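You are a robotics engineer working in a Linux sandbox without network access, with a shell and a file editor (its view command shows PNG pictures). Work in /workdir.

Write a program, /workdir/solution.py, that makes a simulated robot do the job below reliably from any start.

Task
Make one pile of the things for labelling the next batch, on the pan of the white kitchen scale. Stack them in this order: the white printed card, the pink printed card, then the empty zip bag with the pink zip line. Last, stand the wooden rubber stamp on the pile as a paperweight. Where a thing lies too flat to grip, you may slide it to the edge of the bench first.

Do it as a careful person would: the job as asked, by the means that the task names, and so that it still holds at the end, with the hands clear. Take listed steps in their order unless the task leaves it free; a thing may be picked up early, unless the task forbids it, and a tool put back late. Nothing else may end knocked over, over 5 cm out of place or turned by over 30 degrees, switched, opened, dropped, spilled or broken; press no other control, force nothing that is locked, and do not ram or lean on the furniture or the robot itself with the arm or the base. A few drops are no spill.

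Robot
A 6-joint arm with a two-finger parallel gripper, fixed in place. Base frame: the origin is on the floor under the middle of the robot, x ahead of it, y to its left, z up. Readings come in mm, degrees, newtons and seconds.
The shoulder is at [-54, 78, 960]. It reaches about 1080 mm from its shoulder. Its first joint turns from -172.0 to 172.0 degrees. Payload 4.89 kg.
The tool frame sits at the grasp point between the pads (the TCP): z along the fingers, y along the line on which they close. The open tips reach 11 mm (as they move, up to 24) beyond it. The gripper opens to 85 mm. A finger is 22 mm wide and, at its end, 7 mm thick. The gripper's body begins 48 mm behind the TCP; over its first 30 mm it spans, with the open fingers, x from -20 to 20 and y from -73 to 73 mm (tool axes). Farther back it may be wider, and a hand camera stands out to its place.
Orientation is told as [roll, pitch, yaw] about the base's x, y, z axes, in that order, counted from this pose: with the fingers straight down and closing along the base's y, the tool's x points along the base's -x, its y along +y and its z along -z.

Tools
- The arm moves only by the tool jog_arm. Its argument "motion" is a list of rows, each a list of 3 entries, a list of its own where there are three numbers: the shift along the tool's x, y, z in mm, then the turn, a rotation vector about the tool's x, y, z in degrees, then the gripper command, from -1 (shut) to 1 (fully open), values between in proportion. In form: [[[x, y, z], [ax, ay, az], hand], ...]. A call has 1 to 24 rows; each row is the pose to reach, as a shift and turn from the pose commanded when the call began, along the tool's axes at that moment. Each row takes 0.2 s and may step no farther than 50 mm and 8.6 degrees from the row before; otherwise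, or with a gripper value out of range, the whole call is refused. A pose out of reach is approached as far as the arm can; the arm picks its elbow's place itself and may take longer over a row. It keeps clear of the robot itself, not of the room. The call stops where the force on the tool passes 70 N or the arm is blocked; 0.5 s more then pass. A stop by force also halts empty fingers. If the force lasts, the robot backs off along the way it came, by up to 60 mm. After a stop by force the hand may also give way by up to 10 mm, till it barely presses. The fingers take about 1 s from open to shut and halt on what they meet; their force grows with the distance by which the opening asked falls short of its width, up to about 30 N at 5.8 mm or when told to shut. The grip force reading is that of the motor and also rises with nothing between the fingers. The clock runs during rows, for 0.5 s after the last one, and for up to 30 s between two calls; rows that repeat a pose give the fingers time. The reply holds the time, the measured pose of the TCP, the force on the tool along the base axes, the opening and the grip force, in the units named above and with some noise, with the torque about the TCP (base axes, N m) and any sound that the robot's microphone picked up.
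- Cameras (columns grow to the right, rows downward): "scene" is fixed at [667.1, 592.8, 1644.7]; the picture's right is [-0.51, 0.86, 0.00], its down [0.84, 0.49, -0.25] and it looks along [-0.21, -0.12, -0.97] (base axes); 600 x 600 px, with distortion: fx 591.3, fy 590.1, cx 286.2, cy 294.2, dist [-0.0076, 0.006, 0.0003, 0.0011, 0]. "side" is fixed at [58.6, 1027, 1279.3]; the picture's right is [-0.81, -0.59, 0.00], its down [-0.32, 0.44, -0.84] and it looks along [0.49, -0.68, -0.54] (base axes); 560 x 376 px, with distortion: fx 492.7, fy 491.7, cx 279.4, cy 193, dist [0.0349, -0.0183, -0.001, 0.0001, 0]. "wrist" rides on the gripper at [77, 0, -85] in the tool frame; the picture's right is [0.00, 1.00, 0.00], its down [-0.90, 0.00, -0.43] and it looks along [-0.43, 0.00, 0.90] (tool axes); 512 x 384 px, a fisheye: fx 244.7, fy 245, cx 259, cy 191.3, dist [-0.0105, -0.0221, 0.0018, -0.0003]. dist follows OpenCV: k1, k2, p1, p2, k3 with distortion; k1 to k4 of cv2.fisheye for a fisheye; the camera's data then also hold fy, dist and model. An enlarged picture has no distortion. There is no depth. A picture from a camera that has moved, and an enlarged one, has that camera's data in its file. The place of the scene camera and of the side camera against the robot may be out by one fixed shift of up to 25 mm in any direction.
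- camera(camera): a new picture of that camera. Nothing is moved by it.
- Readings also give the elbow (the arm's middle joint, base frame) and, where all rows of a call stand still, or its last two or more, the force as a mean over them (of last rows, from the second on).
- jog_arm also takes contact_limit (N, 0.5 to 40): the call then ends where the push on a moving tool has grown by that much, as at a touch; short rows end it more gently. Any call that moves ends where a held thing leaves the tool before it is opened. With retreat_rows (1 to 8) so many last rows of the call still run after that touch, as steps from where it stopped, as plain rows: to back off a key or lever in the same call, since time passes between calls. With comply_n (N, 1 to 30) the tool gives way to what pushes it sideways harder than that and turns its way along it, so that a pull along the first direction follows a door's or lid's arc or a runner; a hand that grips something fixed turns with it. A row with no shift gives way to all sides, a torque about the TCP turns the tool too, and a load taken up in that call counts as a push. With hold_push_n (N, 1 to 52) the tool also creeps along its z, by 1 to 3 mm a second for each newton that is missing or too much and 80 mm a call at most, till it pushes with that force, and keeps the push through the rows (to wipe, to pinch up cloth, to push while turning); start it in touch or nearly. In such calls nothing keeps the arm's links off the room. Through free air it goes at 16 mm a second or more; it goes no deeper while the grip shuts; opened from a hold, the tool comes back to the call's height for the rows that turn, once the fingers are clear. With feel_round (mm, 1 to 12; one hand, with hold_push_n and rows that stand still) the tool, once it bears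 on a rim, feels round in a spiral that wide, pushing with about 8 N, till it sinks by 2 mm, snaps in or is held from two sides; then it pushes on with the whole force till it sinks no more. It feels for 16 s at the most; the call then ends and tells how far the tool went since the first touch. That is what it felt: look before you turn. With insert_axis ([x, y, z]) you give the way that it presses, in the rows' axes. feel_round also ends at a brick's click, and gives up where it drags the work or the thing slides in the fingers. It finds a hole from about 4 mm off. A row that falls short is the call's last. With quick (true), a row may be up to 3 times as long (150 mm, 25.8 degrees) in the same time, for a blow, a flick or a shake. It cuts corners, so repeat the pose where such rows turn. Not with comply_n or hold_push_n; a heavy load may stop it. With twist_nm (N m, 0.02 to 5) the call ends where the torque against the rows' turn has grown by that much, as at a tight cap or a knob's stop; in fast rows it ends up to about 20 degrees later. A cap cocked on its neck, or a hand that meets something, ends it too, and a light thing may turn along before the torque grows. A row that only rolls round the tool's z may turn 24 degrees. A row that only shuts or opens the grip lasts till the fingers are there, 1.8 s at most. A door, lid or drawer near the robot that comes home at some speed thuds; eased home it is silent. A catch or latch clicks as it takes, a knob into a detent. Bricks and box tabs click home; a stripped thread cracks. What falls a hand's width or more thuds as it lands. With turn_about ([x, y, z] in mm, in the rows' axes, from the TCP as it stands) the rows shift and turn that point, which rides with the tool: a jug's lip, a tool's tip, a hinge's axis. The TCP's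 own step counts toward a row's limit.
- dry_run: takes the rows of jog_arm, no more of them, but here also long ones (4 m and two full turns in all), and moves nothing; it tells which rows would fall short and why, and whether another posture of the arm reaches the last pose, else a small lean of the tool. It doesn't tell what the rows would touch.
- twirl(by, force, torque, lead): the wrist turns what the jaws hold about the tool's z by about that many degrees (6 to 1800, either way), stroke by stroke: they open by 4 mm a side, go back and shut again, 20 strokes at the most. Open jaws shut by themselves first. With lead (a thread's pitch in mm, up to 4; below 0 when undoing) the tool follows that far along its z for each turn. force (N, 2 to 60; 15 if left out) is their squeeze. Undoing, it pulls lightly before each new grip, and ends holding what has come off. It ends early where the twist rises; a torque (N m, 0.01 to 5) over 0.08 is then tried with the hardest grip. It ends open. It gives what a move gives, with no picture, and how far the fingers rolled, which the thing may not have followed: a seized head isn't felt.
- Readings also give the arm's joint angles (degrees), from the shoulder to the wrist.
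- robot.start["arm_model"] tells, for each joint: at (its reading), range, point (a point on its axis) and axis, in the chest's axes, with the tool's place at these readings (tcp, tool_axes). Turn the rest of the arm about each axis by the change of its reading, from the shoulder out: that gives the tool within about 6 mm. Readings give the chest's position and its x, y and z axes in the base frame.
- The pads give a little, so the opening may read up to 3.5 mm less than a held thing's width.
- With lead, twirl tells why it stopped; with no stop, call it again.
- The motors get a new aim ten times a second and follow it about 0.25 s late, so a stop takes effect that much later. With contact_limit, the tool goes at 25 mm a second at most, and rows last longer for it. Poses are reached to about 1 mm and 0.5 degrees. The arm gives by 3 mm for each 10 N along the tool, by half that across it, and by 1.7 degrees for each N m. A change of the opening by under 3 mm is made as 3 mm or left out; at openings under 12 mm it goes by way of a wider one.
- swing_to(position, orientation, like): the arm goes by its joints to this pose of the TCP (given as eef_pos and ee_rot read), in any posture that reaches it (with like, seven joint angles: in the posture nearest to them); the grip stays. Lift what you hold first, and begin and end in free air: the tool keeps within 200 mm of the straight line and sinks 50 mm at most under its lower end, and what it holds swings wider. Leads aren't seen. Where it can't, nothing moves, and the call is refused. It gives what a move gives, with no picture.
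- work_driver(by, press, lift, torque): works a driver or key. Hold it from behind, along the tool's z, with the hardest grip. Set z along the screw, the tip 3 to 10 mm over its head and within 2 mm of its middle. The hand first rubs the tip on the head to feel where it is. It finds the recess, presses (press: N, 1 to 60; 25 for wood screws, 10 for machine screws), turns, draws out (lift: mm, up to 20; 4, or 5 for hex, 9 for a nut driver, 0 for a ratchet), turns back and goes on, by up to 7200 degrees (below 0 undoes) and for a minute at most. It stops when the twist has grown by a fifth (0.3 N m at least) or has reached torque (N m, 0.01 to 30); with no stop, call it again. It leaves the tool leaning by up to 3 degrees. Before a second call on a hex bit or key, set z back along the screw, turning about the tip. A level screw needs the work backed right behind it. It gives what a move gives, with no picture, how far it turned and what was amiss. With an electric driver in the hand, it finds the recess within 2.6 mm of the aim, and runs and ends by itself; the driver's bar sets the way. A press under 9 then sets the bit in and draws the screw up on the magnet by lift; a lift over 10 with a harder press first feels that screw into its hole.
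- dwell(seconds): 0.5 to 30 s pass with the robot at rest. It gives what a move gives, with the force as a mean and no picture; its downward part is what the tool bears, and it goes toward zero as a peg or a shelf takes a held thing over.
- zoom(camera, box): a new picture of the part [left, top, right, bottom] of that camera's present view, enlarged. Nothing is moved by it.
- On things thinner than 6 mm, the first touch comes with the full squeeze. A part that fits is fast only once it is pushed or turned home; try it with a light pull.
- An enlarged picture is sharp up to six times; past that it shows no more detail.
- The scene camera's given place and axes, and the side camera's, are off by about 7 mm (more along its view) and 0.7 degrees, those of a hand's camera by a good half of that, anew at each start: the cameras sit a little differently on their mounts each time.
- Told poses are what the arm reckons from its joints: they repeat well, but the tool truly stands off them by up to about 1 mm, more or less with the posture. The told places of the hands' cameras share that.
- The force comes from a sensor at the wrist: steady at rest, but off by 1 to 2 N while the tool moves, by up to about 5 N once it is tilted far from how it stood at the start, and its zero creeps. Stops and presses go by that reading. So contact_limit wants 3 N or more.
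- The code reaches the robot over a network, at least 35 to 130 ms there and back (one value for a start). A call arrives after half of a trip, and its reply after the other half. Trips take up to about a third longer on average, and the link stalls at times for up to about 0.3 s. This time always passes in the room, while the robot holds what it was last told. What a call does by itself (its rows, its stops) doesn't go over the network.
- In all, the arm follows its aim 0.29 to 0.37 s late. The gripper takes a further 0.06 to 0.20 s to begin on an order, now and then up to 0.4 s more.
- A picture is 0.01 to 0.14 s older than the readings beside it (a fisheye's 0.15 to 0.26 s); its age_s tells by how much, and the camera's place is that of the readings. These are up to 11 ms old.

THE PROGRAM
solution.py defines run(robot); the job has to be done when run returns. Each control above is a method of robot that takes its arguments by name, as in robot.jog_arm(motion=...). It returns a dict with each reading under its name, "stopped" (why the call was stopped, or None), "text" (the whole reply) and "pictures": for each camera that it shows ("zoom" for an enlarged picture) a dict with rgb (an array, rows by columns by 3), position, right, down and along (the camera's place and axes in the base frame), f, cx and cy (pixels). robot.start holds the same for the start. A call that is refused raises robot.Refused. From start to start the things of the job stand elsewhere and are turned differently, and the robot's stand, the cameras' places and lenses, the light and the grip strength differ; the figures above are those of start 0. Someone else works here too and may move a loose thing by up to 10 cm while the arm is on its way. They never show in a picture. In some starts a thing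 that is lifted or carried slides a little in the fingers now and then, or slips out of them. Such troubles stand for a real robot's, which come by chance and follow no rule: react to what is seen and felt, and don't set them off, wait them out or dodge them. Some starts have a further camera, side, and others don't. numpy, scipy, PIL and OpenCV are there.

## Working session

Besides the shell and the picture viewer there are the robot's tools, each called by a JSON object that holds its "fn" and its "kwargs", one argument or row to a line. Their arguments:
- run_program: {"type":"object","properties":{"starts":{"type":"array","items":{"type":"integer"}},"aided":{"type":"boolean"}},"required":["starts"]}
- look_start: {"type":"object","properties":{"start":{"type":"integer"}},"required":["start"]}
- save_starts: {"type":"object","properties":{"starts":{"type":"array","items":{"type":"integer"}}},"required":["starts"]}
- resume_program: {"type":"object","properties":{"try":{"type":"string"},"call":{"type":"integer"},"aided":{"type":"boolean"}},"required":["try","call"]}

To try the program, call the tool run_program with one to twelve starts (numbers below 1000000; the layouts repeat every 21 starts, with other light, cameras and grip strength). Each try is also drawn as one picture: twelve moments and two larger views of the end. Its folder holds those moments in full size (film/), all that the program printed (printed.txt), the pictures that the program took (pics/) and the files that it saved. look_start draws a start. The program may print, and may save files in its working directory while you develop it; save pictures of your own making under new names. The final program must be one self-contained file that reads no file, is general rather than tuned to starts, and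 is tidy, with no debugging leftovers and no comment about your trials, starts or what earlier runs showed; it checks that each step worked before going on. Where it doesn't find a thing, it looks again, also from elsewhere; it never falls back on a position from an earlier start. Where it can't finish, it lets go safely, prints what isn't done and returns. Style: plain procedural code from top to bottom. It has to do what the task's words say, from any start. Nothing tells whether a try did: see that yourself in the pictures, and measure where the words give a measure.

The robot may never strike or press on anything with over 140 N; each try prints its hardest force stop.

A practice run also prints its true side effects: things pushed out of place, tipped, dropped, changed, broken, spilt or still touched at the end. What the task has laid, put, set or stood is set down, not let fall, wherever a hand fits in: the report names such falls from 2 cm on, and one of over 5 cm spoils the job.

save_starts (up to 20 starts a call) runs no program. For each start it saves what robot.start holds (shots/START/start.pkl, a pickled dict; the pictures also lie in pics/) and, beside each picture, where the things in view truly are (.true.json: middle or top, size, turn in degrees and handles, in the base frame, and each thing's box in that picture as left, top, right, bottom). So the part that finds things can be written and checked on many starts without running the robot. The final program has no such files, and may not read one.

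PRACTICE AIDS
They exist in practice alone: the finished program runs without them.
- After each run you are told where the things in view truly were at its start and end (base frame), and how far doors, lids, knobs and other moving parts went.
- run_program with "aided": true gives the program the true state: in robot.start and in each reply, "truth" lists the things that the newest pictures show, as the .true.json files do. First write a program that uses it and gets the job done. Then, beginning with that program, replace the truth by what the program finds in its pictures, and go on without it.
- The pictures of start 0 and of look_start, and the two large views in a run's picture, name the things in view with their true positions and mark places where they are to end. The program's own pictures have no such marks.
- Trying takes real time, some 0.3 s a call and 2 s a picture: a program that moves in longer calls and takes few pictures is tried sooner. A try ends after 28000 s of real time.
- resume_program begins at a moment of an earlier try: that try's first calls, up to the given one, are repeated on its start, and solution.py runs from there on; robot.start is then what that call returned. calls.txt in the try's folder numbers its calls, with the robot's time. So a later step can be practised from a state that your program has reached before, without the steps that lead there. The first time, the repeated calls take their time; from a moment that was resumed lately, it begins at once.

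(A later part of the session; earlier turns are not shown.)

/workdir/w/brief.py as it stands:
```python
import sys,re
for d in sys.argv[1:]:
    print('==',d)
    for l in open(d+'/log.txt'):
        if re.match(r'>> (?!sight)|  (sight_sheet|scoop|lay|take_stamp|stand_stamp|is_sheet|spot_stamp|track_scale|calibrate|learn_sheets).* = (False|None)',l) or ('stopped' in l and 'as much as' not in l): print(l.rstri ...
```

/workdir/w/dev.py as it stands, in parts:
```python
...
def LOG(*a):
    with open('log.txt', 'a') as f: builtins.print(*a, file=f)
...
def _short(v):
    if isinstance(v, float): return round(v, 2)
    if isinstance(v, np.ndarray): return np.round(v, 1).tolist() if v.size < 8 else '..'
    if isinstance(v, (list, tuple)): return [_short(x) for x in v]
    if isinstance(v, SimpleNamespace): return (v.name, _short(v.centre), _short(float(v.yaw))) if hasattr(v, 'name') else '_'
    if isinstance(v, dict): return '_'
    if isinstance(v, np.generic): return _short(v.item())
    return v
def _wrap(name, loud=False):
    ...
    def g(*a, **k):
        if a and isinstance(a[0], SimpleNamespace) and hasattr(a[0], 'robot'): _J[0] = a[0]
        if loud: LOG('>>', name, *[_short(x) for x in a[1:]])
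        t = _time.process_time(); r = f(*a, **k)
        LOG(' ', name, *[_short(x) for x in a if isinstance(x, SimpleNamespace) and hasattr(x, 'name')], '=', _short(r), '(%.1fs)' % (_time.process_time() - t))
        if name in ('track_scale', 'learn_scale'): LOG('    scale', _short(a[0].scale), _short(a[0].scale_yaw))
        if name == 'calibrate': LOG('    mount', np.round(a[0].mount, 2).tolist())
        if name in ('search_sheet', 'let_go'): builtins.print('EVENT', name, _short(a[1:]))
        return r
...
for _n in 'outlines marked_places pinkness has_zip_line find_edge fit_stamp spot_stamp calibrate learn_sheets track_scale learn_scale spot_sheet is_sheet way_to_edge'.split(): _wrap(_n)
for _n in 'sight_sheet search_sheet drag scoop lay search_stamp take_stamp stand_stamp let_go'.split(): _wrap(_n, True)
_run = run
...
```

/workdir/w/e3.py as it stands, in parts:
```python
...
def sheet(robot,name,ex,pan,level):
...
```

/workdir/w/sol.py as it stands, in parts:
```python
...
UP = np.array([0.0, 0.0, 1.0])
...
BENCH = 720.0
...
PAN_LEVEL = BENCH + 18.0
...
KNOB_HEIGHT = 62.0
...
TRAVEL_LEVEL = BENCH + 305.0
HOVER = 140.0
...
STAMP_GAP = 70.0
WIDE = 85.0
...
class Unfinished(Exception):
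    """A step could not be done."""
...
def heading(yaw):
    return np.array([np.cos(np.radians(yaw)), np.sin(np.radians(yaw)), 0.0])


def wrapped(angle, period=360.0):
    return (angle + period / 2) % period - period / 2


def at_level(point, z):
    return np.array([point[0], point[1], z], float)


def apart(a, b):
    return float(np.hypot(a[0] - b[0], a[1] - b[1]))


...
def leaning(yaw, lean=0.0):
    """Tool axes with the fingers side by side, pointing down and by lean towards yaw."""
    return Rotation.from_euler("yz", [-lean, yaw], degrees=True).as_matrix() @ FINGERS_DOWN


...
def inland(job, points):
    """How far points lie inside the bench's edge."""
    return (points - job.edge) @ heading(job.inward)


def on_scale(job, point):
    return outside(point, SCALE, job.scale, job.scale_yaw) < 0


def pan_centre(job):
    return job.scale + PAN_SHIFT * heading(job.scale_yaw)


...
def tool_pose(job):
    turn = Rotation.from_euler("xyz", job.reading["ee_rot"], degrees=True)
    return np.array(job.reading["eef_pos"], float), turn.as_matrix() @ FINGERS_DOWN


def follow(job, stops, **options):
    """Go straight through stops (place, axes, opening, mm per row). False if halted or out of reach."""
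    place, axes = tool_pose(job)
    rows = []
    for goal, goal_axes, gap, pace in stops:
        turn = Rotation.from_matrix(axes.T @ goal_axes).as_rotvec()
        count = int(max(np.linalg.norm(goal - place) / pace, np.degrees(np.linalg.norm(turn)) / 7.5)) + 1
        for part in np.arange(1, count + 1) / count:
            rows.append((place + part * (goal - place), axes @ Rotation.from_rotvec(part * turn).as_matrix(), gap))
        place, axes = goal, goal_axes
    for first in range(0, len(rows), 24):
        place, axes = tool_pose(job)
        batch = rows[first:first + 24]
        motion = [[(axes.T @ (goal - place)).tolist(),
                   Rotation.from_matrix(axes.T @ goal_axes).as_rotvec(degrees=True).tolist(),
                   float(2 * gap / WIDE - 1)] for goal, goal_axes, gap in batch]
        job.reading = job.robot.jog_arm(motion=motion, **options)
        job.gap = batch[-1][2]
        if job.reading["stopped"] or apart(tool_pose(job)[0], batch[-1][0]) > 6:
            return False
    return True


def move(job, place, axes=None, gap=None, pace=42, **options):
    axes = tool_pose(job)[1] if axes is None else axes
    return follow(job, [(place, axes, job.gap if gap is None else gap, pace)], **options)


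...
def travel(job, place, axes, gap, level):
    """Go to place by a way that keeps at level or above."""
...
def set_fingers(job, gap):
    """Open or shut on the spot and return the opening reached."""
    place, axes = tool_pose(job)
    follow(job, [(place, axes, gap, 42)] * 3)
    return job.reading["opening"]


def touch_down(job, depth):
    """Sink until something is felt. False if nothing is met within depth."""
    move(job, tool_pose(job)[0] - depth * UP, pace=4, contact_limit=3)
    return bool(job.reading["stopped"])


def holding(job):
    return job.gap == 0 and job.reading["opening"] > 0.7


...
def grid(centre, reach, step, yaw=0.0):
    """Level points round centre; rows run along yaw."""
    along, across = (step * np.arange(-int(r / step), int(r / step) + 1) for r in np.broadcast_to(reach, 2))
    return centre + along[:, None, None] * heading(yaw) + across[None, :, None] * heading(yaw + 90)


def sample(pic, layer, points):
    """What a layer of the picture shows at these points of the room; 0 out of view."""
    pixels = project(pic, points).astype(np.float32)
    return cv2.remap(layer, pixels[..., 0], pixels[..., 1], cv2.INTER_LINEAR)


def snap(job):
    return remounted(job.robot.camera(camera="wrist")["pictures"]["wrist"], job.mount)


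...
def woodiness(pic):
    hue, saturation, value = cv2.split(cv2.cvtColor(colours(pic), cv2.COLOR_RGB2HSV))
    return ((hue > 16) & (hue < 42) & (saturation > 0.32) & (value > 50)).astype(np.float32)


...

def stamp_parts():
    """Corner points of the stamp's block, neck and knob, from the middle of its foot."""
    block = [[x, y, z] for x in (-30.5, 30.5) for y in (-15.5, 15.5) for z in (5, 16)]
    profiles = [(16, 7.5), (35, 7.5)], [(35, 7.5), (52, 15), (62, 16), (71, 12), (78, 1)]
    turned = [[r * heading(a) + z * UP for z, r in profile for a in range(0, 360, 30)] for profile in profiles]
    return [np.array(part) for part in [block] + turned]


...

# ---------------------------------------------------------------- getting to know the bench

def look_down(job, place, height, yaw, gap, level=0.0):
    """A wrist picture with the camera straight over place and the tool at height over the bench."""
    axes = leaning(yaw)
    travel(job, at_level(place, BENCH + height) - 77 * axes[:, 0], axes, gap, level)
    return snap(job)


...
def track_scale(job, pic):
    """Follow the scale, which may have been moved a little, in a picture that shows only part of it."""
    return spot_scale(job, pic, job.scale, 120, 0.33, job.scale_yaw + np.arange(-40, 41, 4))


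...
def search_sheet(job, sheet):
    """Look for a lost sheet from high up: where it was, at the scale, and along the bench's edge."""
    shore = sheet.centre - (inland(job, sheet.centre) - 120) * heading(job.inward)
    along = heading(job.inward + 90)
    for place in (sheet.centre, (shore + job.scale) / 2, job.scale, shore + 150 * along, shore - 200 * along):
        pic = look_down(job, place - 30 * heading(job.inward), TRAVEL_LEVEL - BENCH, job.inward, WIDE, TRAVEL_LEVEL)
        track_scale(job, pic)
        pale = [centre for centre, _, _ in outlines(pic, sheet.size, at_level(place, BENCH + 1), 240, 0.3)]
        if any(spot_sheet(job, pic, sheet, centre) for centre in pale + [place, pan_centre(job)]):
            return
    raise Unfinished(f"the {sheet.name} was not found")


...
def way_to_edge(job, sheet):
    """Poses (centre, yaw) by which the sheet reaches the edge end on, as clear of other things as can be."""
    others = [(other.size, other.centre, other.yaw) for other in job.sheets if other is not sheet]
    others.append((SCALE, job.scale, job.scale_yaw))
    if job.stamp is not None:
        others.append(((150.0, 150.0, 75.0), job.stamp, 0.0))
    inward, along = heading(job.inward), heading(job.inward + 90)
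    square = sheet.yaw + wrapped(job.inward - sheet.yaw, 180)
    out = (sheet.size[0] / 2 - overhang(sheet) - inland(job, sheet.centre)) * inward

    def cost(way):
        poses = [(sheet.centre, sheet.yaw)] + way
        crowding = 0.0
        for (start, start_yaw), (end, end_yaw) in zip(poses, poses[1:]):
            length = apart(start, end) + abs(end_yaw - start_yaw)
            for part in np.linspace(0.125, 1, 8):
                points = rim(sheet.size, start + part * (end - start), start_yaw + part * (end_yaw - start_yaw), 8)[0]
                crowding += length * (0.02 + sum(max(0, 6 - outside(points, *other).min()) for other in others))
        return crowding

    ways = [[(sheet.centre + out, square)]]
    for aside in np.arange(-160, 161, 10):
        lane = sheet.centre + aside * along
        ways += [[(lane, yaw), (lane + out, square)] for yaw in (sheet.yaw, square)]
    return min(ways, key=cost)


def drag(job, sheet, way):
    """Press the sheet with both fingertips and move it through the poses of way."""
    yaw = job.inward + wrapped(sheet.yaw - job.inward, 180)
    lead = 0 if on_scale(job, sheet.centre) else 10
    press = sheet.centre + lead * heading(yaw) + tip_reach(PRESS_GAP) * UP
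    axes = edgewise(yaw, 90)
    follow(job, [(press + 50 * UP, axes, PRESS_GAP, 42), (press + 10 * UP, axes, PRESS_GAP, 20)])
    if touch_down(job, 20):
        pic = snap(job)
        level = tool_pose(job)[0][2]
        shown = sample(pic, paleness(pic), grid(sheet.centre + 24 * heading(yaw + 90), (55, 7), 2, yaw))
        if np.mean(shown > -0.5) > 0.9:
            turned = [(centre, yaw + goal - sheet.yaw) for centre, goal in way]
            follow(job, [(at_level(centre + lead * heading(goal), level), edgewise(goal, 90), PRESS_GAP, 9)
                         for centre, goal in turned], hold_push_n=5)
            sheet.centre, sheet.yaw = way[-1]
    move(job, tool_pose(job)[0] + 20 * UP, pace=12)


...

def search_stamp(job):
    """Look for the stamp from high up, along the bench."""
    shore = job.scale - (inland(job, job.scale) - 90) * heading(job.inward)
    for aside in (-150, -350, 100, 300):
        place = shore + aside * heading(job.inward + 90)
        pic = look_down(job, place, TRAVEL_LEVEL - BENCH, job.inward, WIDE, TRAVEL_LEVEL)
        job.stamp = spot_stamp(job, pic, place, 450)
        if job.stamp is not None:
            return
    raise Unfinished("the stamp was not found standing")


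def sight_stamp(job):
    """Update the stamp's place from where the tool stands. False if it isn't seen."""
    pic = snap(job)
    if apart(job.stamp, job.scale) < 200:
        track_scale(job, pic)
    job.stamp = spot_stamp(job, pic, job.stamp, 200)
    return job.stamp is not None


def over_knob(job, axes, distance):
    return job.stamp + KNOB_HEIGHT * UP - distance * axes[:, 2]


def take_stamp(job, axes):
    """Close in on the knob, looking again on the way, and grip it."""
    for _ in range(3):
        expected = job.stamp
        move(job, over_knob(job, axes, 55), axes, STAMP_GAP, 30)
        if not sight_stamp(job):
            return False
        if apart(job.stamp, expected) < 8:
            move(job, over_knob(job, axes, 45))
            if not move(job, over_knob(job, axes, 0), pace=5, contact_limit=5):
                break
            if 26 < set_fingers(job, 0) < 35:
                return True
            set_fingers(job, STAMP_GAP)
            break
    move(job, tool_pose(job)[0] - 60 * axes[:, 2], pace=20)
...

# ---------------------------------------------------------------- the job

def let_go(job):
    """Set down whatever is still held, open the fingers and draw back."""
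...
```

View /workdir/runs/015_start29/film.png

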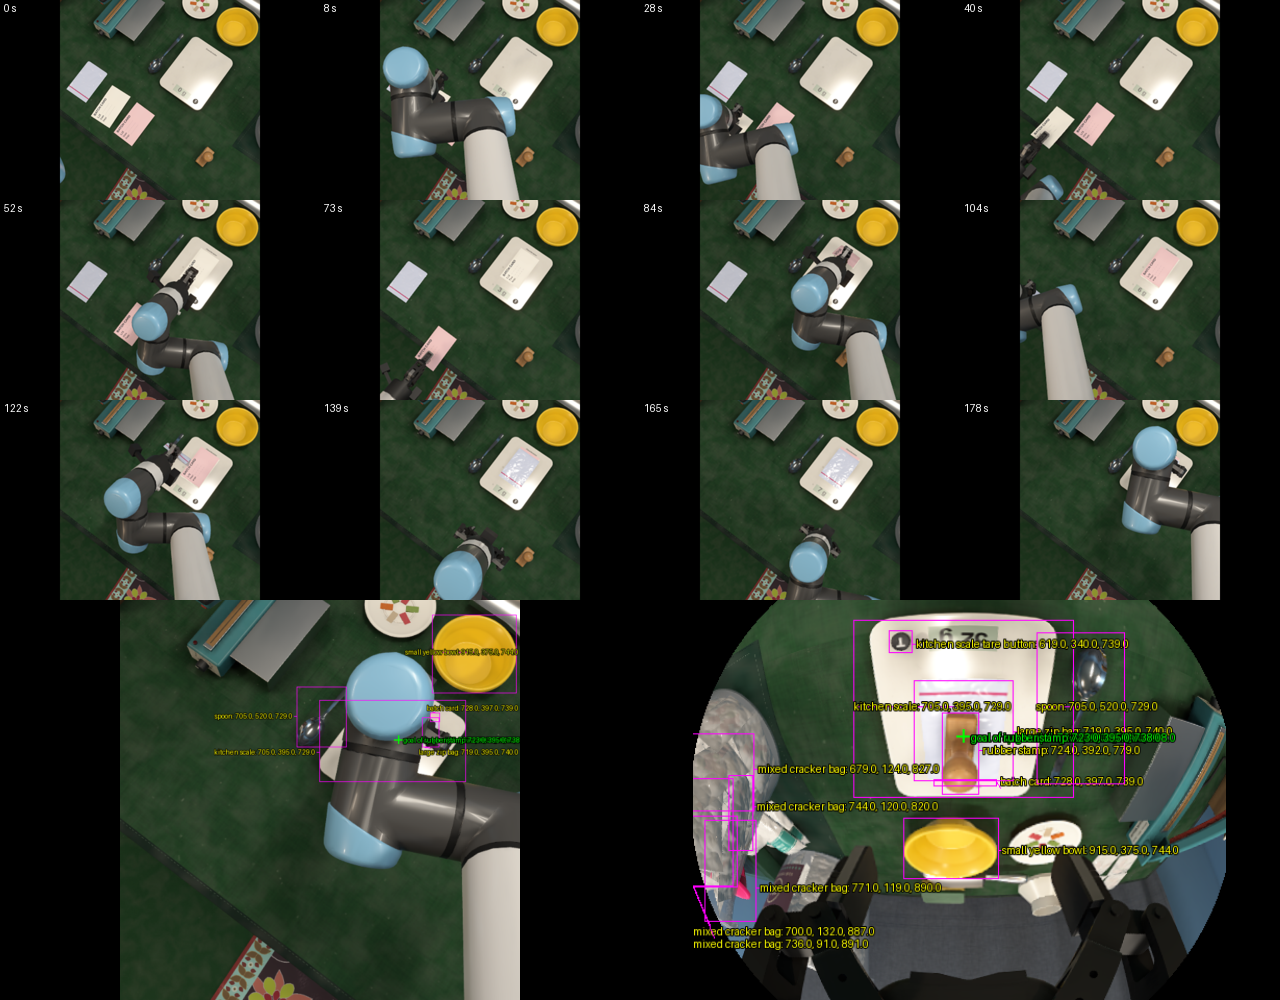

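```bash
cd /workdir
python3 - <<'E'
s=open('w/sol.py').read()
a=s.index('def stamp_parts():'); b=s.index('# ---------------------------------------------------------------- getting to know')
s=s[:a]+'''def stamp_parts(posture):
    """Corner points of the stamp's block, neck and knob, from the point under the knob.

    A fallen stamp rests on its knob and on a side or an end of its block, which lies along x.
    """
    block = [[x, y, z] for x in (-15.5, 15.5) for y in (-30.5, 30.5) for z in (5, 16)]
    profiles = [(16, 7.5), (35, 7.5)], [(35, 7.5), (52, 15), (62, 16), (71, 12), (78, 1)]
    turned = [[r * heading(a) + z * UP for z, r in profile for a in range(0, 360, 30)] for profile in profiles]
    angles, height = {"upright": ([0, 0], KNOB_HEIGHT), "side": ([0, -90], 16), "end": ([90, -108], 16)}[posture]
    turn = Rotation.from_euler("zy", angles, degrees=True)
    return [turn.apply(np.array(part) - KNOB_HEIGHT * UP) + height * UP for part in [block] + turned]


def fit_stamp(pic, wood, blob, level, posture):
    """Fit the stamp's silhouette to the wood round blob."""
    points = grid(blob, 110, 1)
    seen = sample(pic, wood, points) > 0.5
    eye, parts = pic["position"], stamp_parts(posture)

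    def misfit(x):
        drawn = np.zeros(seen.shape, np.uint8)
        for part in parts:
            rays = at_level(x, level) + part @ np.array([heading(x[2]), heading(x[2] + 90), UP]) - eye
            shadow = eye + rays * ((blob[2] - eye[2]) / rays[:, 2])[:, None] - points[0, 0]
            cv2.fillConvexPoly(drawn, cv2.convexHull((16 * shadow[:, 1::-1]).astype(np.int32)), 1, shift=4)
        return -np.sum(seen & (drawn > 0)) / max(np.sum(seen | (drawn > 0)), 1)

    upright = posture == "upright"
    middle = eye + (blob - eye) * (level + (35 if upright else 18) - eye[2]) / (blob[2] - eye[2])
    guesses = [np.append((middle - (0 if upright else 28) * heading(yaw))[:2], yaw)
               for yaw in range(0, 180 if upright else 360, 45)]
    fits = [minimize(misfit, guess, method="Nelder-Mead",
                     options=dict(initial_simplex=guess + np.vstack([np.zeros(3), np.diag([8, 8, 20])]), xatol=0.2))
            for guess in guesses]
    best = min(fits, key=lambda fit: fit.fun)
    return SimpleNamespace(place=at_level(best.x, level), yaw=best.x[2], upright=upright, score=-best.fun)


def spot_stamp(job, pic, centre, reach):
    """The stamp, standing or fallen, within reach of centre, or None."""
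    wood = woodiness(pic)
    points = grid(at_level(centre, BENCH + 35), reach, 2)
    chart = (sample(pic, wood, points) > 0.5) & (inland(job, points) > -20)
    count, labels = cv2.connectedComponents(cv2.dilate(chart.astype(np.uint8), np.ones((3, 3))))
    blobs = [points[chart & (labels == label)] for label in range(1, count)]
    fits = []
    for blob in (blob.mean(0) for blob in blobs if 200 < len(blob) < 2500):
        for posture in ("upright", "side", "end"):
            fit = fit_stamp(pic, wood, blob, BENCH, posture)
            fits.append(fit_stamp(pic, wood, blob, PAN_LEVEL + 2, posture) if on_scale(job, fit.place) else fit)
    return max((fit for fit in fits if fit.score > 0.6), key=lambda fit: fit.score, default=None)


'''+s[b:]
s=s.replace("others.append(((150.0, 150.0, 75.0), job.stamp, 0.0))","others.append(((150.0, 150.0, 75.0), job.stamp.place, 0.0))")
a=s.index('def search_stamp(job):'); b=s.index('# ---------------------------------------------------------------- the job')
s=s[:a]+'''def search_stamp(job):
    """Look for the stamp from high up, along the bench."""
    for aside in (-150, -350, 100, 300):
        place = ashore(job, job.scale, 90) + aside * heading(job.inward + 90)
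        pic = look_down(job, place, TRAVEL_LEVEL - BENCH, job.inward, WIDE, TRAVEL_LEVEL)
        track_scale(job, pic)
        job.stamp = spot_stamp(job, pic, place, 500)
        if job.stamp is not None:
            return
    raise Unfinished("the stamp was not found")


def sight_stamp(job):
    """Look for the stamp from where the tool stands. False if it isn't seen."""
    pic = snap(job)
    if apart(job.stamp.place, job.scale) < 200:
        track_scale(job, pic)
    job.stamp = spot_stamp(job, pic, job.stamp.place, 200)
    return job.stamp is not None


def over_knob(job, axes, distance):
    """The place on the tool's line of approach that lies at distance from the knob."""
    return job.stamp.place + (KNOB_HEIGHT if job.stamp.upright else 16) * UP - distance * axes[:, 2]


def grip_knob(job):
    if 26 < set_fingers(job, 0) < 35:
        return True
    set_fingers(job, STAMP_GAP)
    return False


def back_away(job):
    place, axes = tool_pose(job)
    move(job, place - 60 * axes[:, 2], pace=15)


def raise_stamp(job):
    """Take the fallen stamp by its knob, bring it in front of the scale and turn it upright there."""
    roll = job.reading["joint angles"][-1]
    turn = roll - np.clip(wrapped(roll + job.inward - job.stamp.yaw - 180), -165, 165)

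    def turned(part):
        return leaning(job.inward + part * turn, -20 * part)

    axes, expected = turned(1), job.stamp
    high = at_level(expected.place, BENCH + HOVER)
    near = follow(job, [(high, turned(0.5), STAMP_GAP, 30), (over_knob(job, axes, 110), axes, STAMP_GAP, 30)],
                  contact_limit=12)
    if near and sight_stamp(job) and not job.stamp.upright and abs(wrapped(job.stamp.yaw - expected.yaw)) < 20:
        follow(job, [(over_knob(job, axes, 65), axes, STAMP_GAP, 20), (over_knob(job, axes, 0), axes, STAMP_GAP, 4)],
               contact_limit=4)
        move(job, tool_pose(job)[0] - 9 * axes[:, 2])
        if grip_knob(job):
            lifted = at_level(tool_pose(job)[0], PAN_LEVEL + 45)
            spot = at_level(ashore(job, pan_centre(job), 80), lifted[2])
            if follow(job, [(lifted, axes, 0, 12), ((lifted + spot) / 2, turned(0.5), 0, 25), (spot, turned(0), 0, 25),
                            (at_level(spot, BENCH + 88), leaning(job.inward, 62), 0, 12)]) and holding(job):
                touch_down(job, 40)
                set_fingers(job, STAMP_GAP)
                move(job, tool_pose(job)[0] + 70 * UP, pace=12)
                job.stamp = SimpleNamespace(place=at_level(spot, BENCH), upright=True)
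                return
    let_go(job)
    move(job, tool_pose(job)[0], turned(0.25))


def take_stamp(job, axes):
    """Close in on the standing stamp's knob, looking again on the way, and grip it."""
    for _ in range(3):
        expected = job.stamp
        move(job, over_knob(job, axes, 55), axes, STAMP_GAP, 30)
        if not (sight_stamp(job) and job.stamp.upright):
            break
        if apart(job.stamp.place, expected.place) < 8:
            move(job, over_knob(job, axes, 45))
            if move(job, over_knob(job, axes, 0), pace=5, contact_limit=5) and grip_knob(job):
                return True
            break
    back_away(job)
    return False


def stand_stamp(job, axes):
    """Carry the held stamp along the bench and then in to the pile, set it down by feel and let go."""
    lifted = at_level(tool_pose(job)[0], PAN_LEVEL + KNOB_HEIGHT + 27)
    goal = at_level(pan_centre(job), lifted[2])
    lane = min(max(inland(job, lifted), 120), inland(job, goal) - 180)
    corners = [] if apart(lifted, goal) < 120 else [ashore(job, lifted, lane), ashore(job, goal, lane)]
    way = [(lifted, axes, 0, 12)] + [(place, axes, 0, 25) for place in corners + [goal]]
    if not (follow(job, way) and holding(job) and track_scale(job, snap(job))):
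        return False
    if not (move(job, at_level(pan_centre(job), lifted[2]), pace=25) and touch_down(job, 45) and holding(job)):
        return False
    set_fingers(job, STAMP_GAP)
    job.stamp.place = pan_centre(job)
    back_away(job)
    return True


def weigh_down(job):
    """Look at the stamp and take the next step with it, till it stands in the middle of the pile."""
    axes = leaning(job.inward, 20)
    for _ in range(12):
        if job.stamp is None:
            search_stamp(job)
        view, place = over_knob(job, axes, 130), tool_pose(job)[0]
        if apart(view, place) > 120:
            shore = ashore(job, place, min(inland(job, place), inland(job, view)))
            travel(job, at_level(shore, max(view[2], place[2])), axes, WIDE, view[2])
        move(job, view, axes, WIDE)
        expected = job.stamp
        if not sight_stamp(job) or apart(job.stamp.place, expected.place) > 40:
            continue
        if not job.stamp.upright:
            raise_stamp(job)
        elif apart(job.stamp.place, pan_centre(job)) < 12:
            return
        elif take_stamp(job, axes) and not stand_stamp(job, axes):
            job.stamp.place = at_level(tool_pose(job)[0], BENCH)
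            let_go(job)
    raise Unfinished("the stamp could not be stood on the pile")


'''+s[b:]
s=s.replace('''def on_scale(job, point):''','''def ashore(job, point, distance):
    """The point moved in or out till it lies at distance inside the bench's edge."""
    return point + (distance - inland(job, point)) * heading(job.inward)


def on_scale(job, point):''')
s=s.replace("    shore = sheet.centre - (inland(job, sheet.centre) - 120) * heading(job.inward)\n","    shore = ashore(job, sheet.centre, 120)\n")
s=s.replace('''        place, axes = tool_pose(job)
        move(job, place - 50 * axes[:, 2], pace=12)
''','''        back_away(job)
''')
s=s.replace('''            turned = [(centre, yaw + goal - sheet.yaw) for centre, goal in way]
''','''            turned = [(sheet.centre, yaw)] * 3 + [(centre, yaw + goal - sheet.yaw) for centre, goal in way]
''')
open('w/sol.py','w').write(s)
d=open('w/dev.py').read()
d=d.replace("if hasattr(v, 'name') else '_'","if hasattr(v, 'name') else (_short(v.place), _short(float(getattr(v, 'yaw', 0))), v.upright, _short(float(getattr(v, 'score', 0)))) if hasattr(v, 'upright') else '_'")
d=d.replace("take_stamp stand_stamp","raise_stamp take_stamp stand_stamp").replace("('search_sheet', 'let_go')","('search_sheet', 'let_go', 'raise_stamp')")
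open('w/dev.py','w').write(d)
E
cat > w/f_topple.py <<'E'

def pile_sheet(job, sheet): pass
_stand = stand_stamp; _K = [0]
def stand_stamp(job, axes):
    _K[0] += 1
    if _K[0] > 1: return _stand(job, axes)
    p = tool_pose(job)[0]
    q = at_level(ashore(job, p, 150), p[2] + 30)
    rng = np.random.default_rng(int(abs(p[1]) * 10))
    yaw = rng.uniform(-100, 100)
    follow(job, [(p + 30 * UP, axes, 0, 12), (q, axes, 0, 25), (q, leaning(yaw, 20), 0, 25), (q - 15 * UP, leaning(yaw, -40), 0, 25)])
    set_fingers(job, 85); move(job, q + 60 * UP); move(job, q + 60 * UP, axes); job.gap = 0
    return False
E
cat w/sol.py w/dev.py w/f_topple.py > solution.py; python3 -c "import ast;ast.parse(open('solution.py').read())"
```

```text
(no output)
```

{"fn": "run_program", "kwargs": {
  "starts": [24,26,29],
  "aided": true
}}

```text
start 24: the program ran to its end; ended at 74 s after 46 calls; force stops 0; side effects: none; picture: runs/016_start24/film.png
truly, at the start (base frame, mm): spare white card middle [490.0, 610.0, 722.0], its own corners [[429.0, 568.0, 720.0], [556.0, 577.0, 720.0], [551.0, 652.0, 720.0], [424.0, 643.0, 720.0]], 100% lying open; kitchen scale pan top [773.0, 445.0, 738.0], turned -90.0 degrees; batch card middle [490.0, 510.0, 722.0], its own corners [[427.0, 472.0, 720.0], [553.0, 472.0, 720.0], [553.0, 548.0, 720.0], [427.0, 548.0, 720.0]], 100% lying open; large zip bag middle [508.0, 730.0, 721.0], its own corners [[574.0, 690.0, 721.0], [571.0, 775.0, 721.0], [446.0, 770.0, 720.0], [449.0, 685.0, 720.0]], 100% lying open; rubber stamp middle [471.0, 101.0, 759.0], turned 129.0 degrees; mixed cracker bag middle [682.0, 138.0, 908.0], turned -110.0 degrees; mixed cracker bag middle [724.0, 137.0, 914.0], turned -171.0 degrees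; mixed cracker bag middle [674.0, 131.0, 851.0], turned -123.0 degrees; mixed cracker bag middle [750.0, 182.0, 887.0], turned -167.0 degrees; kitchen scale tare button middle [669.0, 390.0, 739.0], slid to -0.0 (shut 0.0, open 2.0); mixed cracker bag middle [663.0, 71.0, 886.0], turned -76.0 degrees; mixed cracker bag middle [692.0, 107.0, 860.0], turned -78.0 degrees; mixed cracker bag middle [729.0, 174.0, 827.0], turned -142.0 degrees; mixed cracker bag middle [720.0, 79.0, 908.0], turned -90.0 degrees; mixed cracker bag middle [729.0, 84.0, 889.0], turned 152.0 degrees; mixed cracker bag middle [697.0, 153.0, 770.0], turned -136.0 degrees
truly, at the end (base frame, mm): spare white card middle [490.0, 610.0, 722.0], its own corners [[429.0, 568.0, 720.0], [556.0, 577.0, 720.0], [551.0, 652.0, 720.0], [424.0, 643.0, 720.0]], 100% lying open; kitchen scale pan top [773.0, 445.0, 738.0], turned -90.0 degrees; batch card middle [490.0, 510.0, 722.0], its own corners [[427.0, 472.0, 720.0], [553.0, 472.0, 720.0], [553.0, 548.0, 720.0], [427.0, 548.0, 720.0]], 100% lying open; large zip bag middle [508.0, 730.0, 721.0], its own corners [[574.0, 690.0, 721.0], [571.0, 775.0, 721.0], [446.0, 770.0, 720.0], [449.0, 685.0, 720.0]], 100% lying open; rubber stamp middle [774.0, 445.0, 777.0], turned -21.0 degrees; kitchen scale middle [755.0, 445.0, 729.0], turned -90.0 degrees; kitchen scale tare button middle [669.0, 390.0, 739.0], slid to -0.0 (shut 0.0, open 2.0); spoon middle [755.0, 570.0, 729.0], turned 178.0 degrees; mixed cracker bag middle [750.0, 182.0, 887.0], turned -167.0 degrees; mixed cracker bag middle [729.0, 174.0, 827.0], turned -142.0 degrees; mixed cracker bag middle [821.0, 169.0, 890.0], turned 145.0 degrees; small yellow bowl middle [965.0, 425.0,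 744.0], turned 0.0 degrees; mixed cracker bag middle [794.0, 170.0, 820.0], turned 154.0 degrees; mixed cracker bag middle [724.0, 137.0, 914.0], turned -171.0 degrees; mixed cracker bag middle [682.0, 138.0, 908.0], turned -110.0 degrees; mixed cracker bag middle [786.0, 141.0, 891.0], turned 18.0 degrees
truly, parts that move: kitchen scale tare button slides from 0 (shut) to 2 (open) mm: -0 at the start, -0 to -0 on the way, -0 at the end; sealer timer dial turns from -120 (shut) to 120 (open) degrees: -85.7 at the start, -85.7 to -85.7 on the way, -85.7 at the end; sealer arm turns from -22 (shut) to 0 (open) degrees: -22 at the start, -22 to -22 on the way, -22 at the end
EVENT let_go []
Done: the white card, the pink card and the zip bag lie on the pan, under the stamp.

start 26: the program ran to its end; ended at 80 s after 48 calls; force stops 0; side effects: none; picture: runs/016_start26/film.png
truly, at the start (base frame, mm): spare white card middle [490.0, 560.0, 722.0], its own corners [[429.0, 518.0, 720.0], [556.0, 527.0, 720.0], [551.0, 602.0, 720.0], [424.0, 593.0, 720.0]], 100% lying open; kitchen scale pan top [773.0, 395.0, 738.0], turned -90.0 degrees; batch card middle [490.0, 460.0, 722.0], its own corners [[427.0, 422.0, 720.0], [553.0, 422.0, 720.0], [553.0, 498.0, 720.0], [427.0, 498.0, 720.0]], 100% lying open; large zip bag middle [508.0, 680.0, 721.0], its own corners [[574.0, 640.0, 721.0], [571.0, 725.0, 721.0], [446.0, 720.0, 720.0], [449.0, 635.0, 720.0]], 100% lying open; rubber stamp middle [495.0, 220.0, 759.0], turned -40.0 degrees; mixed cracker bag middle [663.0, 21.0, 886.0], turned -76.0 degrees; mixed cracker bag middle [682.0, 88.0, 908.0], turned -110.0 degrees; mixed cracker bag middle [674.0, 81.0, 851.0], turned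 -123.0 degrees; mixed cracker bag middle [692.0, 57.0, 860.0], turned -78.0 degrees; mixed cracker bag middle [674.0, 8.0, 821.0], turned -83.0 degrees; mixed cracker bag middle [720.0, 29.0, 908.0], turned -90.0 degrees; mixed cracker bag middle [722.0, -3.0, 918.0], turned 154.0 degrees; mixed cracker bag middle [709.0, -40.0, 873.0], turned -40.0 degrees; mixed cracker bag middle [724.0, 87.0, 914.0], turned -171.0 degrees; mixed cracker bag middle [715.0, 41.0, 840.0], turned 178.0 degrees; mixed cracker bag middle [729.0, 34.0, 889.0], turned 152.0 degrees
truly, at the end (base frame, mm): spare white card middle [490.0, 560.0, 722.0], its own corners [[429.0, 518.0, 720.0], [556.0, 527.0, 720.0], [551.0, 602.0, 720.0], [424.0, 593.0, 720.0]], 100% lying open; kitchen scale pan top [773.0, 395.0, 738.0], turned -90.0 degrees; batch card middle [490.0, 460.0, 722.0], its own corners [[427.0, 422.0, 720.0], [553.0, 422.0, 720.0], [553.0, 498.0, 720.0], [427.0, 498.0, 720.0]], 100% lying open; large zip bag middle [508.0, 680.0, 721.0], its own corners [[574.0, 640.0, 721.0], [571.0, 725.0, 721.0], [446.0, 720.0, 720.0], [449.0, 635.0, 720.0]], 100% lying open; rubber stamp middle [774.0, 395.0, 777.0], turned -11.0 degrees; kitchen scale middle [755.0, 395.0, 729.0], turned -90.0 degrees; kitchen scale tare button middle [669.0, 340.0, 739.0], slid to -0.0 (shut 0.0, open 2.0); spoon middle [755.0, 520.0, 729.0], turned 178.0 degrees; mixed cracker bag middle [750.0, 132.0, 887.0], turned -167.0 degrees; mixed cracker bag middle [729.0, 124.0, 827.0], turned -142.0 degrees; mixed cracker bag middle [821.0, 119.0, 890.0], turned 145.0 degrees; small yellow bowl middle [965.0, 375.0, 744.0], turned 0.0 degrees; mixed cracker bag middle [794.0, 120.0, 820.0], turned 154.0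 degrees; mixed cracker bag middle [724.0, 87.0, 914.0], turned -171.0 degrees; mixed cracker bag middle [682.0, 88.0, 908.0], turned -110.0 degrees; mixed cracker bag middle [786.0, 91.0, 891.0], turned 18.0 degrees
truly, parts that move: sealer timer dial turns from -120 (shut) to 120 (open) degrees: -85.7 at the start, -85.7 to -85.7 on the way, -85.7 at the end; sealer arm turns from -22 (shut) to 0 (open) degrees: -22 at the start, -22 to -22 on the way, -22 at the end; kitchen scale tare button slides from 0 (shut) to 2 (open) mm: -0 at the start, -0 to -0 on the way, -0 at the end
EVENT let_go []
Done: the white card, the pink card and the zip bag lie on the pan, under the stamp.

start 29: the program ran to its end; ended at 78 s after 49 calls; force stops 0; side effects: none; picture: runs/016_start29/film.png
truly, at the start (base frame, mm): spare white card middle [440.0, 560.0, 722.0], its own corners [[379.0, 518.0, 720.0], [506.0, 527.0, 720.0], [501.0, 602.0, 720.0], [374.0, 593.0, 720.0]], 100% lying open; kitchen scale pan top [723.0, 395.0, 738.0], turned -90.0 degrees; batch card middle [440.0, 460.0, 722.0], its own corners [[377.0, 422.0, 720.0], [503.0, 422.0, 720.0], [503.0, 498.0, 720.0], [377.0, 498.0, 720.0]], 100% lying open; large zip bag middle [458.0, 680.0, 721.0], its own corners [[524.0, 640.0, 721.0], [521.0, 725.0, 721.0], [396.0, 720.0, 720.0], [399.0, 635.0, 720.0]], 100% lying open; rubber stamp middle [490.0, 212.0, 759.0], turned 175.0 degrees
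truly, at the end (base frame, mm): spare white card middle [440.0, 560.0, 722.0], its own corners [[379.0, 518.0, 720.0], [506.0, 527.0, 720.0], [501.0, 602.0, 720.0], [374.0, 593.0, 720.0]], 100% lying open; kitchen scale pan top [723.0, 395.0, 738.0], turned -90.0 degrees; batch card middle [440.0, 460.0, 722.0], its own corners [[377.0, 422.0, 720.0], [503.0, 422.0, 720.0], [503.0, 498.0, 720.0], [377.0, 498.0, 720.0]], 100% lying open; large zip bag middle [458.0, 680.0, 721.0], its own corners [[524.0, 640.0, 721.0], [521.0, 725.0, 721.0], [396.0, 720.0, 720.0], [399.0, 635.0, 720.0]], 100% lying open; rubber stamp middle [723.0, 395.0, 777.0], turned -139.0 degrees; kitchen scale middle [705.0, 395.0, 729.0], turned -90.0 degrees; kitchen scale tare button middle [619.0, 340.0, 739.0], slid to -0.0 (shut 0.0, open 2.0); spoon middle [705.0, 520.0, 729.0], turned 178.0 degrees; mixed cracker bag middle [700.0, 132.0, 887.0], turned -167.0 degrees; mixed cracker bag middle [679.0, 124.0, 827.0], turned -142.0 degrees; mixed cracker bag middle [771.0, 119.0, 890.0], turned 145.0 degrees; small yellow bowl middle [915.0, 375.0, 744.0], turned 0.0 degrees; mixed cracker bag middle [744.0, 120.0, 820.0], turned 154.0 degrees; mixed cracker bag middle [674.0, 87.0, 914.0], turned -171.0 degrees; mixed cracker bag middle [632.0, 88.0, 908.0], turned -110.0 degrees; mixed cracker bag middle [736.0, 91.0, 891.0], turned 18.0 degrees
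truly, parts that move: sealer timer dial turns from -120 (shut) to 120 (open) degrees: -85.7 at the start, -85.7 to -85.7 on the way, -85.7 at the end; sealer arm turns from -22 (shut) to 0 (open) degrees: -22 at the start, -22 to -22 on the way, -22 at the end; kitchen scale tare button slides from 0 (shut) to 2 (open) mm: -0 at the start, -0 to -0 on the way, -0 at the end
EVENT let_go []
Done: the white card, the pink card and the zip bag lie on the pan, under the stamp.
```

```bash
cd /workdir; cat > w/f_topple.py <<'E'

def pile_sheet(job, sheet): pass
_weigh = weigh_down
def weigh_down(job):
    axes = leaning(0, 20)
    if job.stamp is None: search_stamp(job)
    travel(job, over_knob(job, axes, 130), axes, WIDE, 900); sight_stamp(job)
    rng = np.random.default_rng(int(abs(job.stamp.place[1]) * 10))
    END = rng.random() < 0.3
    LOG('END', END)
    phi = wrapped(job.stamp.yaw + 90 * END, 180)
    axes = leaning(phi, 35)
    move(job, over_knob(job, axes, 100), axes, 70); move(job, over_knob(job, axes, 0), pace=15); set_fingers(job, 0)
    p = tool_pose(job)[0]
    q = at_level(ashore(job, p, 130), p[2] + 20)
    yaw = rng.uniform(-100, 100)
    lean = -55 if END else -45
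    follow(job, [(p + 20 * UP, axes, 0, 12), (q, axes, 0, 25), (q, leaning(yaw, 0), 0, 25), (q - 45 * UP, leaning(yaw, lean), 0, 25)])
    set_fingers(job, 85); move(job, q + 60 * UP); move(job, q + 60 * UP, leaning(0, 20))
    job.stamp.place = at_level(q, BENCH)
    _weigh(job)
E
cat w/sol.py w/dev.py w/f_topple.py > solution.py; grep 'true rubber' runs/016_*/log.txt | cut -c1-150
```

```text
runs/016_start24/log.txt:        * true rubber stamp [471.0, 101.0, 759.0] -> [515.0, 119.0, 786.0] 31.0 52  
runs/016_start24/log.txt:        * true rubber stamp [514.0, 121.0, 786.0] -> [519.0, 113.0, 759.0] -19.0 0  
runs/016_start24/log.txt:        * true rubber stamp [520.0, 113.0, 759.0] -> [519.0, 130.0, 759.0] -21.0 0  
runs/016_start24/log.txt:        * true rubber stamp [519.0, 131.0, 759.0] -> [656.0, 444.0, 803.0] -20.0 1  
runs/016_start24/log.txt:        * true rubber stamp [656.0, 444.0, 803.0] -> [773.0, 445.0, 804.0] -21.0 1  
runs/016_start24/log.txt:        * true rubber stamp [773.0, 445.0, 804.0] -> [774.0, 445.0, 777.0] -21.0 1  
runs/016_start26/log.txt:        * true rubber stamp [495.0, 220.0, 759.0] -> [503.0, 204.0, 785.0] -3.0 57  
runs/016_start26/log.txt:        * true rubber stamp [503.0, 204.0, 785.0] -> [487.0, 200.0, 759.0] -12.0 0  
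runs/016_start26/log.txt:        * true rubber stamp [487.0, 200.0, 759.0] -> [483.0, 197.0, 759.0] -11.0 0  
runs/016_start26/log.txt:        * true rubber stamp [483.0, 197.0, 759.0] -> [749.0, 395.0, 802.0] -11.0 1  
runs/016_start26/log.txt:        * true rubber stamp [749.0, 395.0, 802.0] -> [773.0, 394.0, 804.0] -11.0 1  
runs/016_start26/log.txt:        * true rubber stamp [773.0, 395.0, 804.0] -> [774.0, 395.0, 777.0] -11.0 1  
runs/016_start29/log.txt:        * true rubber stamp [490.0, 212.0, 759.0] -> [451.0, 195.0, 787.0] -129.0 60  
runs/016_start29/log.txt:        * true rubber stamp [451.0, 195.0, 787.0] -> [442.0, 186.0, 759.0] -131.0 0  
runs/016_start29/log.txt:        * true rubber stamp [442.0, 186.0, 759.0] -> [434.0, 170.0, 759.0] -139.0 0  
runs/016_start29/log.txt:        * true rubber stamp [433.0, 169.0, 759.0] -> [650.0, 394.0, 803.0] -139.0 1  
runs/016_start29/log.txt:        * true rubber stamp [650.0, 394.0, 803.0] -> [721.0, 393.0, 805.0] -139.0 0  
runs/016_start29/log.txt:        * true rubber stamp [721.0, 393.0, 805.0] -> [723.0, 395.0, 804.0] -139.0 0  
runs/016_start29/log.txt:        * true rubber stamp [723.0, 395.0, 804.0] -> [723.0, 395.0, 777.0] -139.0 0  
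```

{"fn": "run_program", "kwargs": {
  "starts": [24,26,29],
  "aided": true
}}

```text
start 24: the program ran to its end; ended at 88 s after 50 calls; force stops 0; side effects: none; picture: runs/017_start24/film.png
truly, at the start (base frame, mm): spare white card middle [490.0, 610.0, 722.0], its own corners [[429.0, 568.0, 720.0], [556.0, 577.0, 720.0], [551.0, 652.0, 720.0], [424.0, 643.0, 720.0]], 100% lying open; kitchen scale pan top [773.0, 445.0, 738.0], turned -90.0 degrees; batch card middle [490.0, 510.0, 722.0], its own corners [[427.0, 472.0, 720.0], [553.0, 472.0, 720.0], [553.0, 548.0, 720.0], [427.0, 548.0, 720.0]], 100% lying open; large zip bag middle [508.0, 730.0, 721.0], its own corners [[574.0, 690.0, 721.0], [571.0, 775.0, 721.0], [446.0, 770.0, 720.0], [449.0, 685.0, 720.0]], 100% lying open; rubber stamp middle [471.0, 101.0, 759.0], turned 129.0 degrees; mixed cracker bag middle [682.0, 138.0, 908.0], turned -110.0 degrees; mixed cracker bag middle [724.0, 137.0, 914.0], turned -171.0 degrees; mixed cracker bag middle [674.0, 131.0, 851.0], turned -123.0 degrees; mixed cracker bag middle [750.0, 182.0, 887.0], turned -167.0 degrees; kitchen scale tare button middle [669.0, 390.0, 739.0], slid to -0.0 (shut 0.0, open 2.0); mixed cracker bag middle [663.0, 71.0, 886.0], turned -76.0 degrees; mixed cracker bag middle [692.0, 107.0, 860.0], turned -78.0 degrees; mixed cracker bag middle [729.0, 174.0, 827.0], turned -142.0 degrees; mixed cracker bag middle [720.0, 79.0, 908.0], turned -90.0 degrees; mixed cracker bag middle [729.0, 84.0, 889.0], turned 152.0 degrees; mixed cracker bag middle [697.0, 153.0, 770.0], turned -136.0 degrees
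truly, at the end (base frame, mm): spare white card middle [490.0, 610.0, 722.0], its own corners [[429.0, 568.0, 720.0], [556.0, 577.0, 720.0], [551.0, 652.0, 720.0], [424.0, 643.0, 720.0]], 100% lying open; kitchen scale pan top [773.0, 445.0, 738.0], turned -90.0 degrees; batch card middle [490.0, 510.0, 722.0], its own corners [[427.0, 472.0, 720.0], [553.0, 472.0, 720.0], [553.0, 548.0, 720.0], [427.0, 548.0, 720.0]], 100% lying open; large zip bag middle [508.0, 730.0, 721.0], its own corners [[574.0, 690.0, 721.0], [571.0, 775.0, 721.0], [446.0, 770.0, 720.0], [449.0, 685.0, 720.0]], 100% lying open; rubber stamp middle [773.0, 446.0, 777.0], turned -176.0 degrees; kitchen scale middle [755.0, 445.0, 729.0], turned -90.0 degrees; kitchen scale tare button middle [669.0, 390.0, 739.0], slid to -0.0 (shut 0.0, open 2.0); spoon middle [755.0, 570.0, 729.0], turned 178.0 degrees; mixed cracker bag middle [750.0, 182.0, 887.0], turned -167.0 degrees; mixed cracker bag middle [729.0, 174.0, 827.0], turned -142.0 degrees; mixed cracker bag middle [821.0, 169.0, 890.0], turned 145.0 degrees; small yellow bowl middle [965.0, 425.0, 744.0], turned 0.0 degrees; mixed cracker bag middle [794.0, 170.0, 820.0], turned 154.0 degrees; mixed cracker bag middle [724.0, 137.0, 914.0], turned -171.0 degrees; mixed cracker bag middle [682.0, 138.0, 908.0], turned -110.0 degrees; mixed cracker bag middle [786.0, 141.0, 891.0], turned 18.0 degrees
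truly, parts that move: kitchen scale tare button slides from 0 (shut) to 2 (open) mm: -0 at the start, -0 to -0 on the way, -0 at the end; sealer timer dial turns from -120 (shut) to 120 (open) degrees: -85.7 at the start, -85.7 to -85.7 on the way, -85.7 at the end; sealer arm turns from -22 (shut) to 0 (open) degrees: -22 at the start, -22 to -22 on the way, -22 at the end
EVENT raise_stamp []
Done: the white card, the pink card and the zip bag lie on the pan, under the stamp.

start 26: the program ran to its end; ended at 78 s after 44 calls; force stops 0; side effects: stamp tipped; sachet was pushed out of place; sachet was pushed out of place; picture: runs/017_start26/film.png
truly, at the start (base frame, mm): spare white card middle [490.0, 560.0, 722.0], its own corners [[429.0, 518.0, 720.0], [556.0, 527.0, 720.0], [551.0, 602.0, 720.0], [424.0, 593.0, 720.0]], 100% lying open; kitchen scale pan top [773.0, 395.0, 738.0], turned -90.0 degrees; batch card middle [490.0, 460.0, 722.0], its own corners [[427.0, 422.0, 720.0], [553.0, 422.0, 720.0], [553.0, 498.0, 720.0], [427.0, 498.0, 720.0]], 100% lying open; large zip bag middle [508.0, 680.0, 721.0], its own corners [[574.0, 640.0, 721.0], [571.0, 725.0, 721.0], [446.0, 720.0, 720.0], [449.0, 635.0, 720.0]], 100% lying open; rubber stamp middle [495.0, 220.0, 759.0], turned -40.0 degrees; mixed cracker bag middle [663.0, 21.0, 886.0], turned -76.0 degrees; mixed cracker bag middle [682.0, 88.0, 908.0], turned -110.0 degrees; mixed cracker bag middle [674.0, 81.0, 851.0], turned -123.0 degrees; mixed cracker bag middle [692.0, 57.0, 860.0], turned -78.0 degrees; mixed cracker bag middle [674.0, 8.0, 821.0], turned -83.0 degrees; mixed cracker bag middle [720.0, 29.0, 908.0], turned -90.0 degrees; mixed cracker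 bag middle [722.0, -3.0, 918.0], turned 154.0 degrees; mixed cracker bag middle [709.0, -40.0, 873.0], turned -40.0 degrees; mixed cracker bag middle [724.0, 87.0, 914.0], turned -171.0 degrees; mixed cracker bag middle [715.0, 41.0, 840.0], turned 178.0 degrees; mixed cracker bag middle [729.0, 34.0, 889.0], turned 152.0 degrees
truly, at the end (base frame, mm): spare white card middle [490.0, 560.0, 722.0], its own corners [[429.0, 518.0, 720.0], [556.0, 527.0, 720.0], [551.0, 602.0, 720.0], [424.0, 593.0, 720.0]], 100% lying open; kitchen scale pan top [773.0, 395.0, 738.0], turned -90.0 degrees; batch card middle [490.0, 460.0, 722.0], its own corners [[427.0, 422.0, 720.0], [553.0, 422.0, 720.0], [553.0, 498.0, 720.0], [427.0, 498.0, 720.0]], 100% lying open; large zip bag middle [508.0, 680.0, 721.0], its own corners [[574.0, 640.0, 721.0], [571.0, 725.0, 721.0], [446.0, 720.0, 720.0], [449.0, 635.0, 720.0]], 100% lying open; rubber stamp middle [448.0, 163.0, 736.0], turned -136.0 degrees; sealer timer dial middle [673.0, 745.0, 743.0], turned to -85.7 degrees (shut -120.0, open 120.0); sealer arm middle [819.0, 745.0, 853.0], turned to -22.0 degrees (shut -22.0, open 0.0); spoon middle [755.0, 520.0, 729.0], turned 178.0 degrees; bag sealer middle [830.0, 704.0, 761.0], turned 0.0 degrees
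truly, parts that move: sealer timer dial turns from -120 (shut) to 120 (open) degrees: -85.7 at the start, -85.7 to -85.7 on the way, -85.7 at the end; sealer arm turns from -22 (shut) to 0 (open) degrees: -22 at the start, -22 to -22 on the way, -22 at the end; kitchen scale tare button slides from 0 (shut) to 2 (open) mm: -0 at the start, -0 to -0 on the way, -0 at the end
EVENT let_go []
EVENT raise_stamp []
EVENT let_go []
Stopped: the stamp was not found. Not on the pile: stamp.

start 29: the program ran to its end; ended at 60 s after 40 calls; force stops 0; side effects: none; picture: runs/017_start29/film.png
truly, at the start (base frame, mm): spare white card middle [440.0, 560.0, 722.0], its own corners [[379.0, 518.0, 720.0], [506.0, 527.0, 720.0], [501.0, 602.0, 720.0], [374.0, 593.0, 720.0]], 100% lying open; kitchen scale pan top [723.0, 395.0, 738.0], turned -90.0 degrees; batch card middle [440.0, 460.0, 722.0], its own corners [[377.0, 422.0, 720.0], [503.0, 422.0, 720.0], [503.0, 498.0, 720.0], [377.0, 498.0, 720.0]], 100% lying open; large zip bag middle [458.0, 680.0, 721.0], its own corners [[524.0, 640.0, 721.0], [521.0, 725.0, 721.0], [396.0, 720.0, 720.0], [399.0, 635.0, 720.0]], 100% lying open; rubber stamp middle [490.0, 212.0, 759.0], turned 175.0 degrees
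truly, at the end (base frame, mm): spare white card middle [440.0, 560.0, 722.0], its own corners [[379.0, 518.0, 720.0], [506.0, 527.0, 720.0], [501.0, 602.0, 720.0], [374.0, 593.0, 720.0]], 100% lying open; kitchen scale pan top [723.0, 395.0, 738.0], turned -90.0 degrees; batch card middle [440.0, 460.0, 722.0], its own corners [[377.0, 422.0, 720.0], [503.0, 422.0, 720.0], [503.0, 498.0, 720.0], [377.0, 498.0, 720.0]], 100% lying open; large zip bag middle [458.0, 680.0, 721.0], its own corners [[524.0, 640.0, 721.0], [521.0, 725.0, 721.0], [396.0, 720.0, 720.0], [399.0, 635.0, 720.0]], 100% lying open; rubber stamp middle [725.0, 395.0, 777.0], turned -130.0 degrees; kitchen scale middle [705.0, 395.0, 729.0], turned -90.0 degrees; kitchen scale tare button middle [619.0, 340.0, 739.0], slid to -0.0 (shut 0.0, open 2.0); spoon middle [705.0, 520.0, 729.0], turned 178.0 degrees; mixed cracker bag middle [700.0, 132.0, 887.0], turned -167.0 degrees; mixed cracker bag middle [679.0, 124.0, 827.0], turned -142.0 degrees; mixed cracker bag middle [771.0, 119.0, 890.0], turned 145.0 degrees; small yellow bowl middle [915.0, 375.0, 744.0], turned 0.0 degrees; mixed cracker bag middle [744.0, 120.0, 820.0], turned 154.0 degrees; mixed cracker bag middle [674.0, 87.0, 914.0], turned -171.0 degrees; mixed cracker bag middle [632.0, 88.0, 908.0], turned -110.0 degrees; mixed cracker bag middle [736.0, 91.0, 891.0], turned 18.0 degrees
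truly, parts that move: sealer timer dial turns from -120 (shut) to 120 (open) degrees: -85.7 at the start, -85.7 to -85.7 on the way, -85.7 at the end; sealer arm turns from -22 (shut) to 0 (open) degrees: -22 at the start, -22 to -22 on the way, -22 at the end; kitchen scale tare button slides from 0 (shut) to 2 (open) mm: -0 at the start, -0 to -0 on the way, -0 at the end
STOP stopped in row 17: the held thing left the tool; the commanded pose is now the measured one
Done: the white card, the pink card and the zip bag lie on the pan, under the stamp.
```

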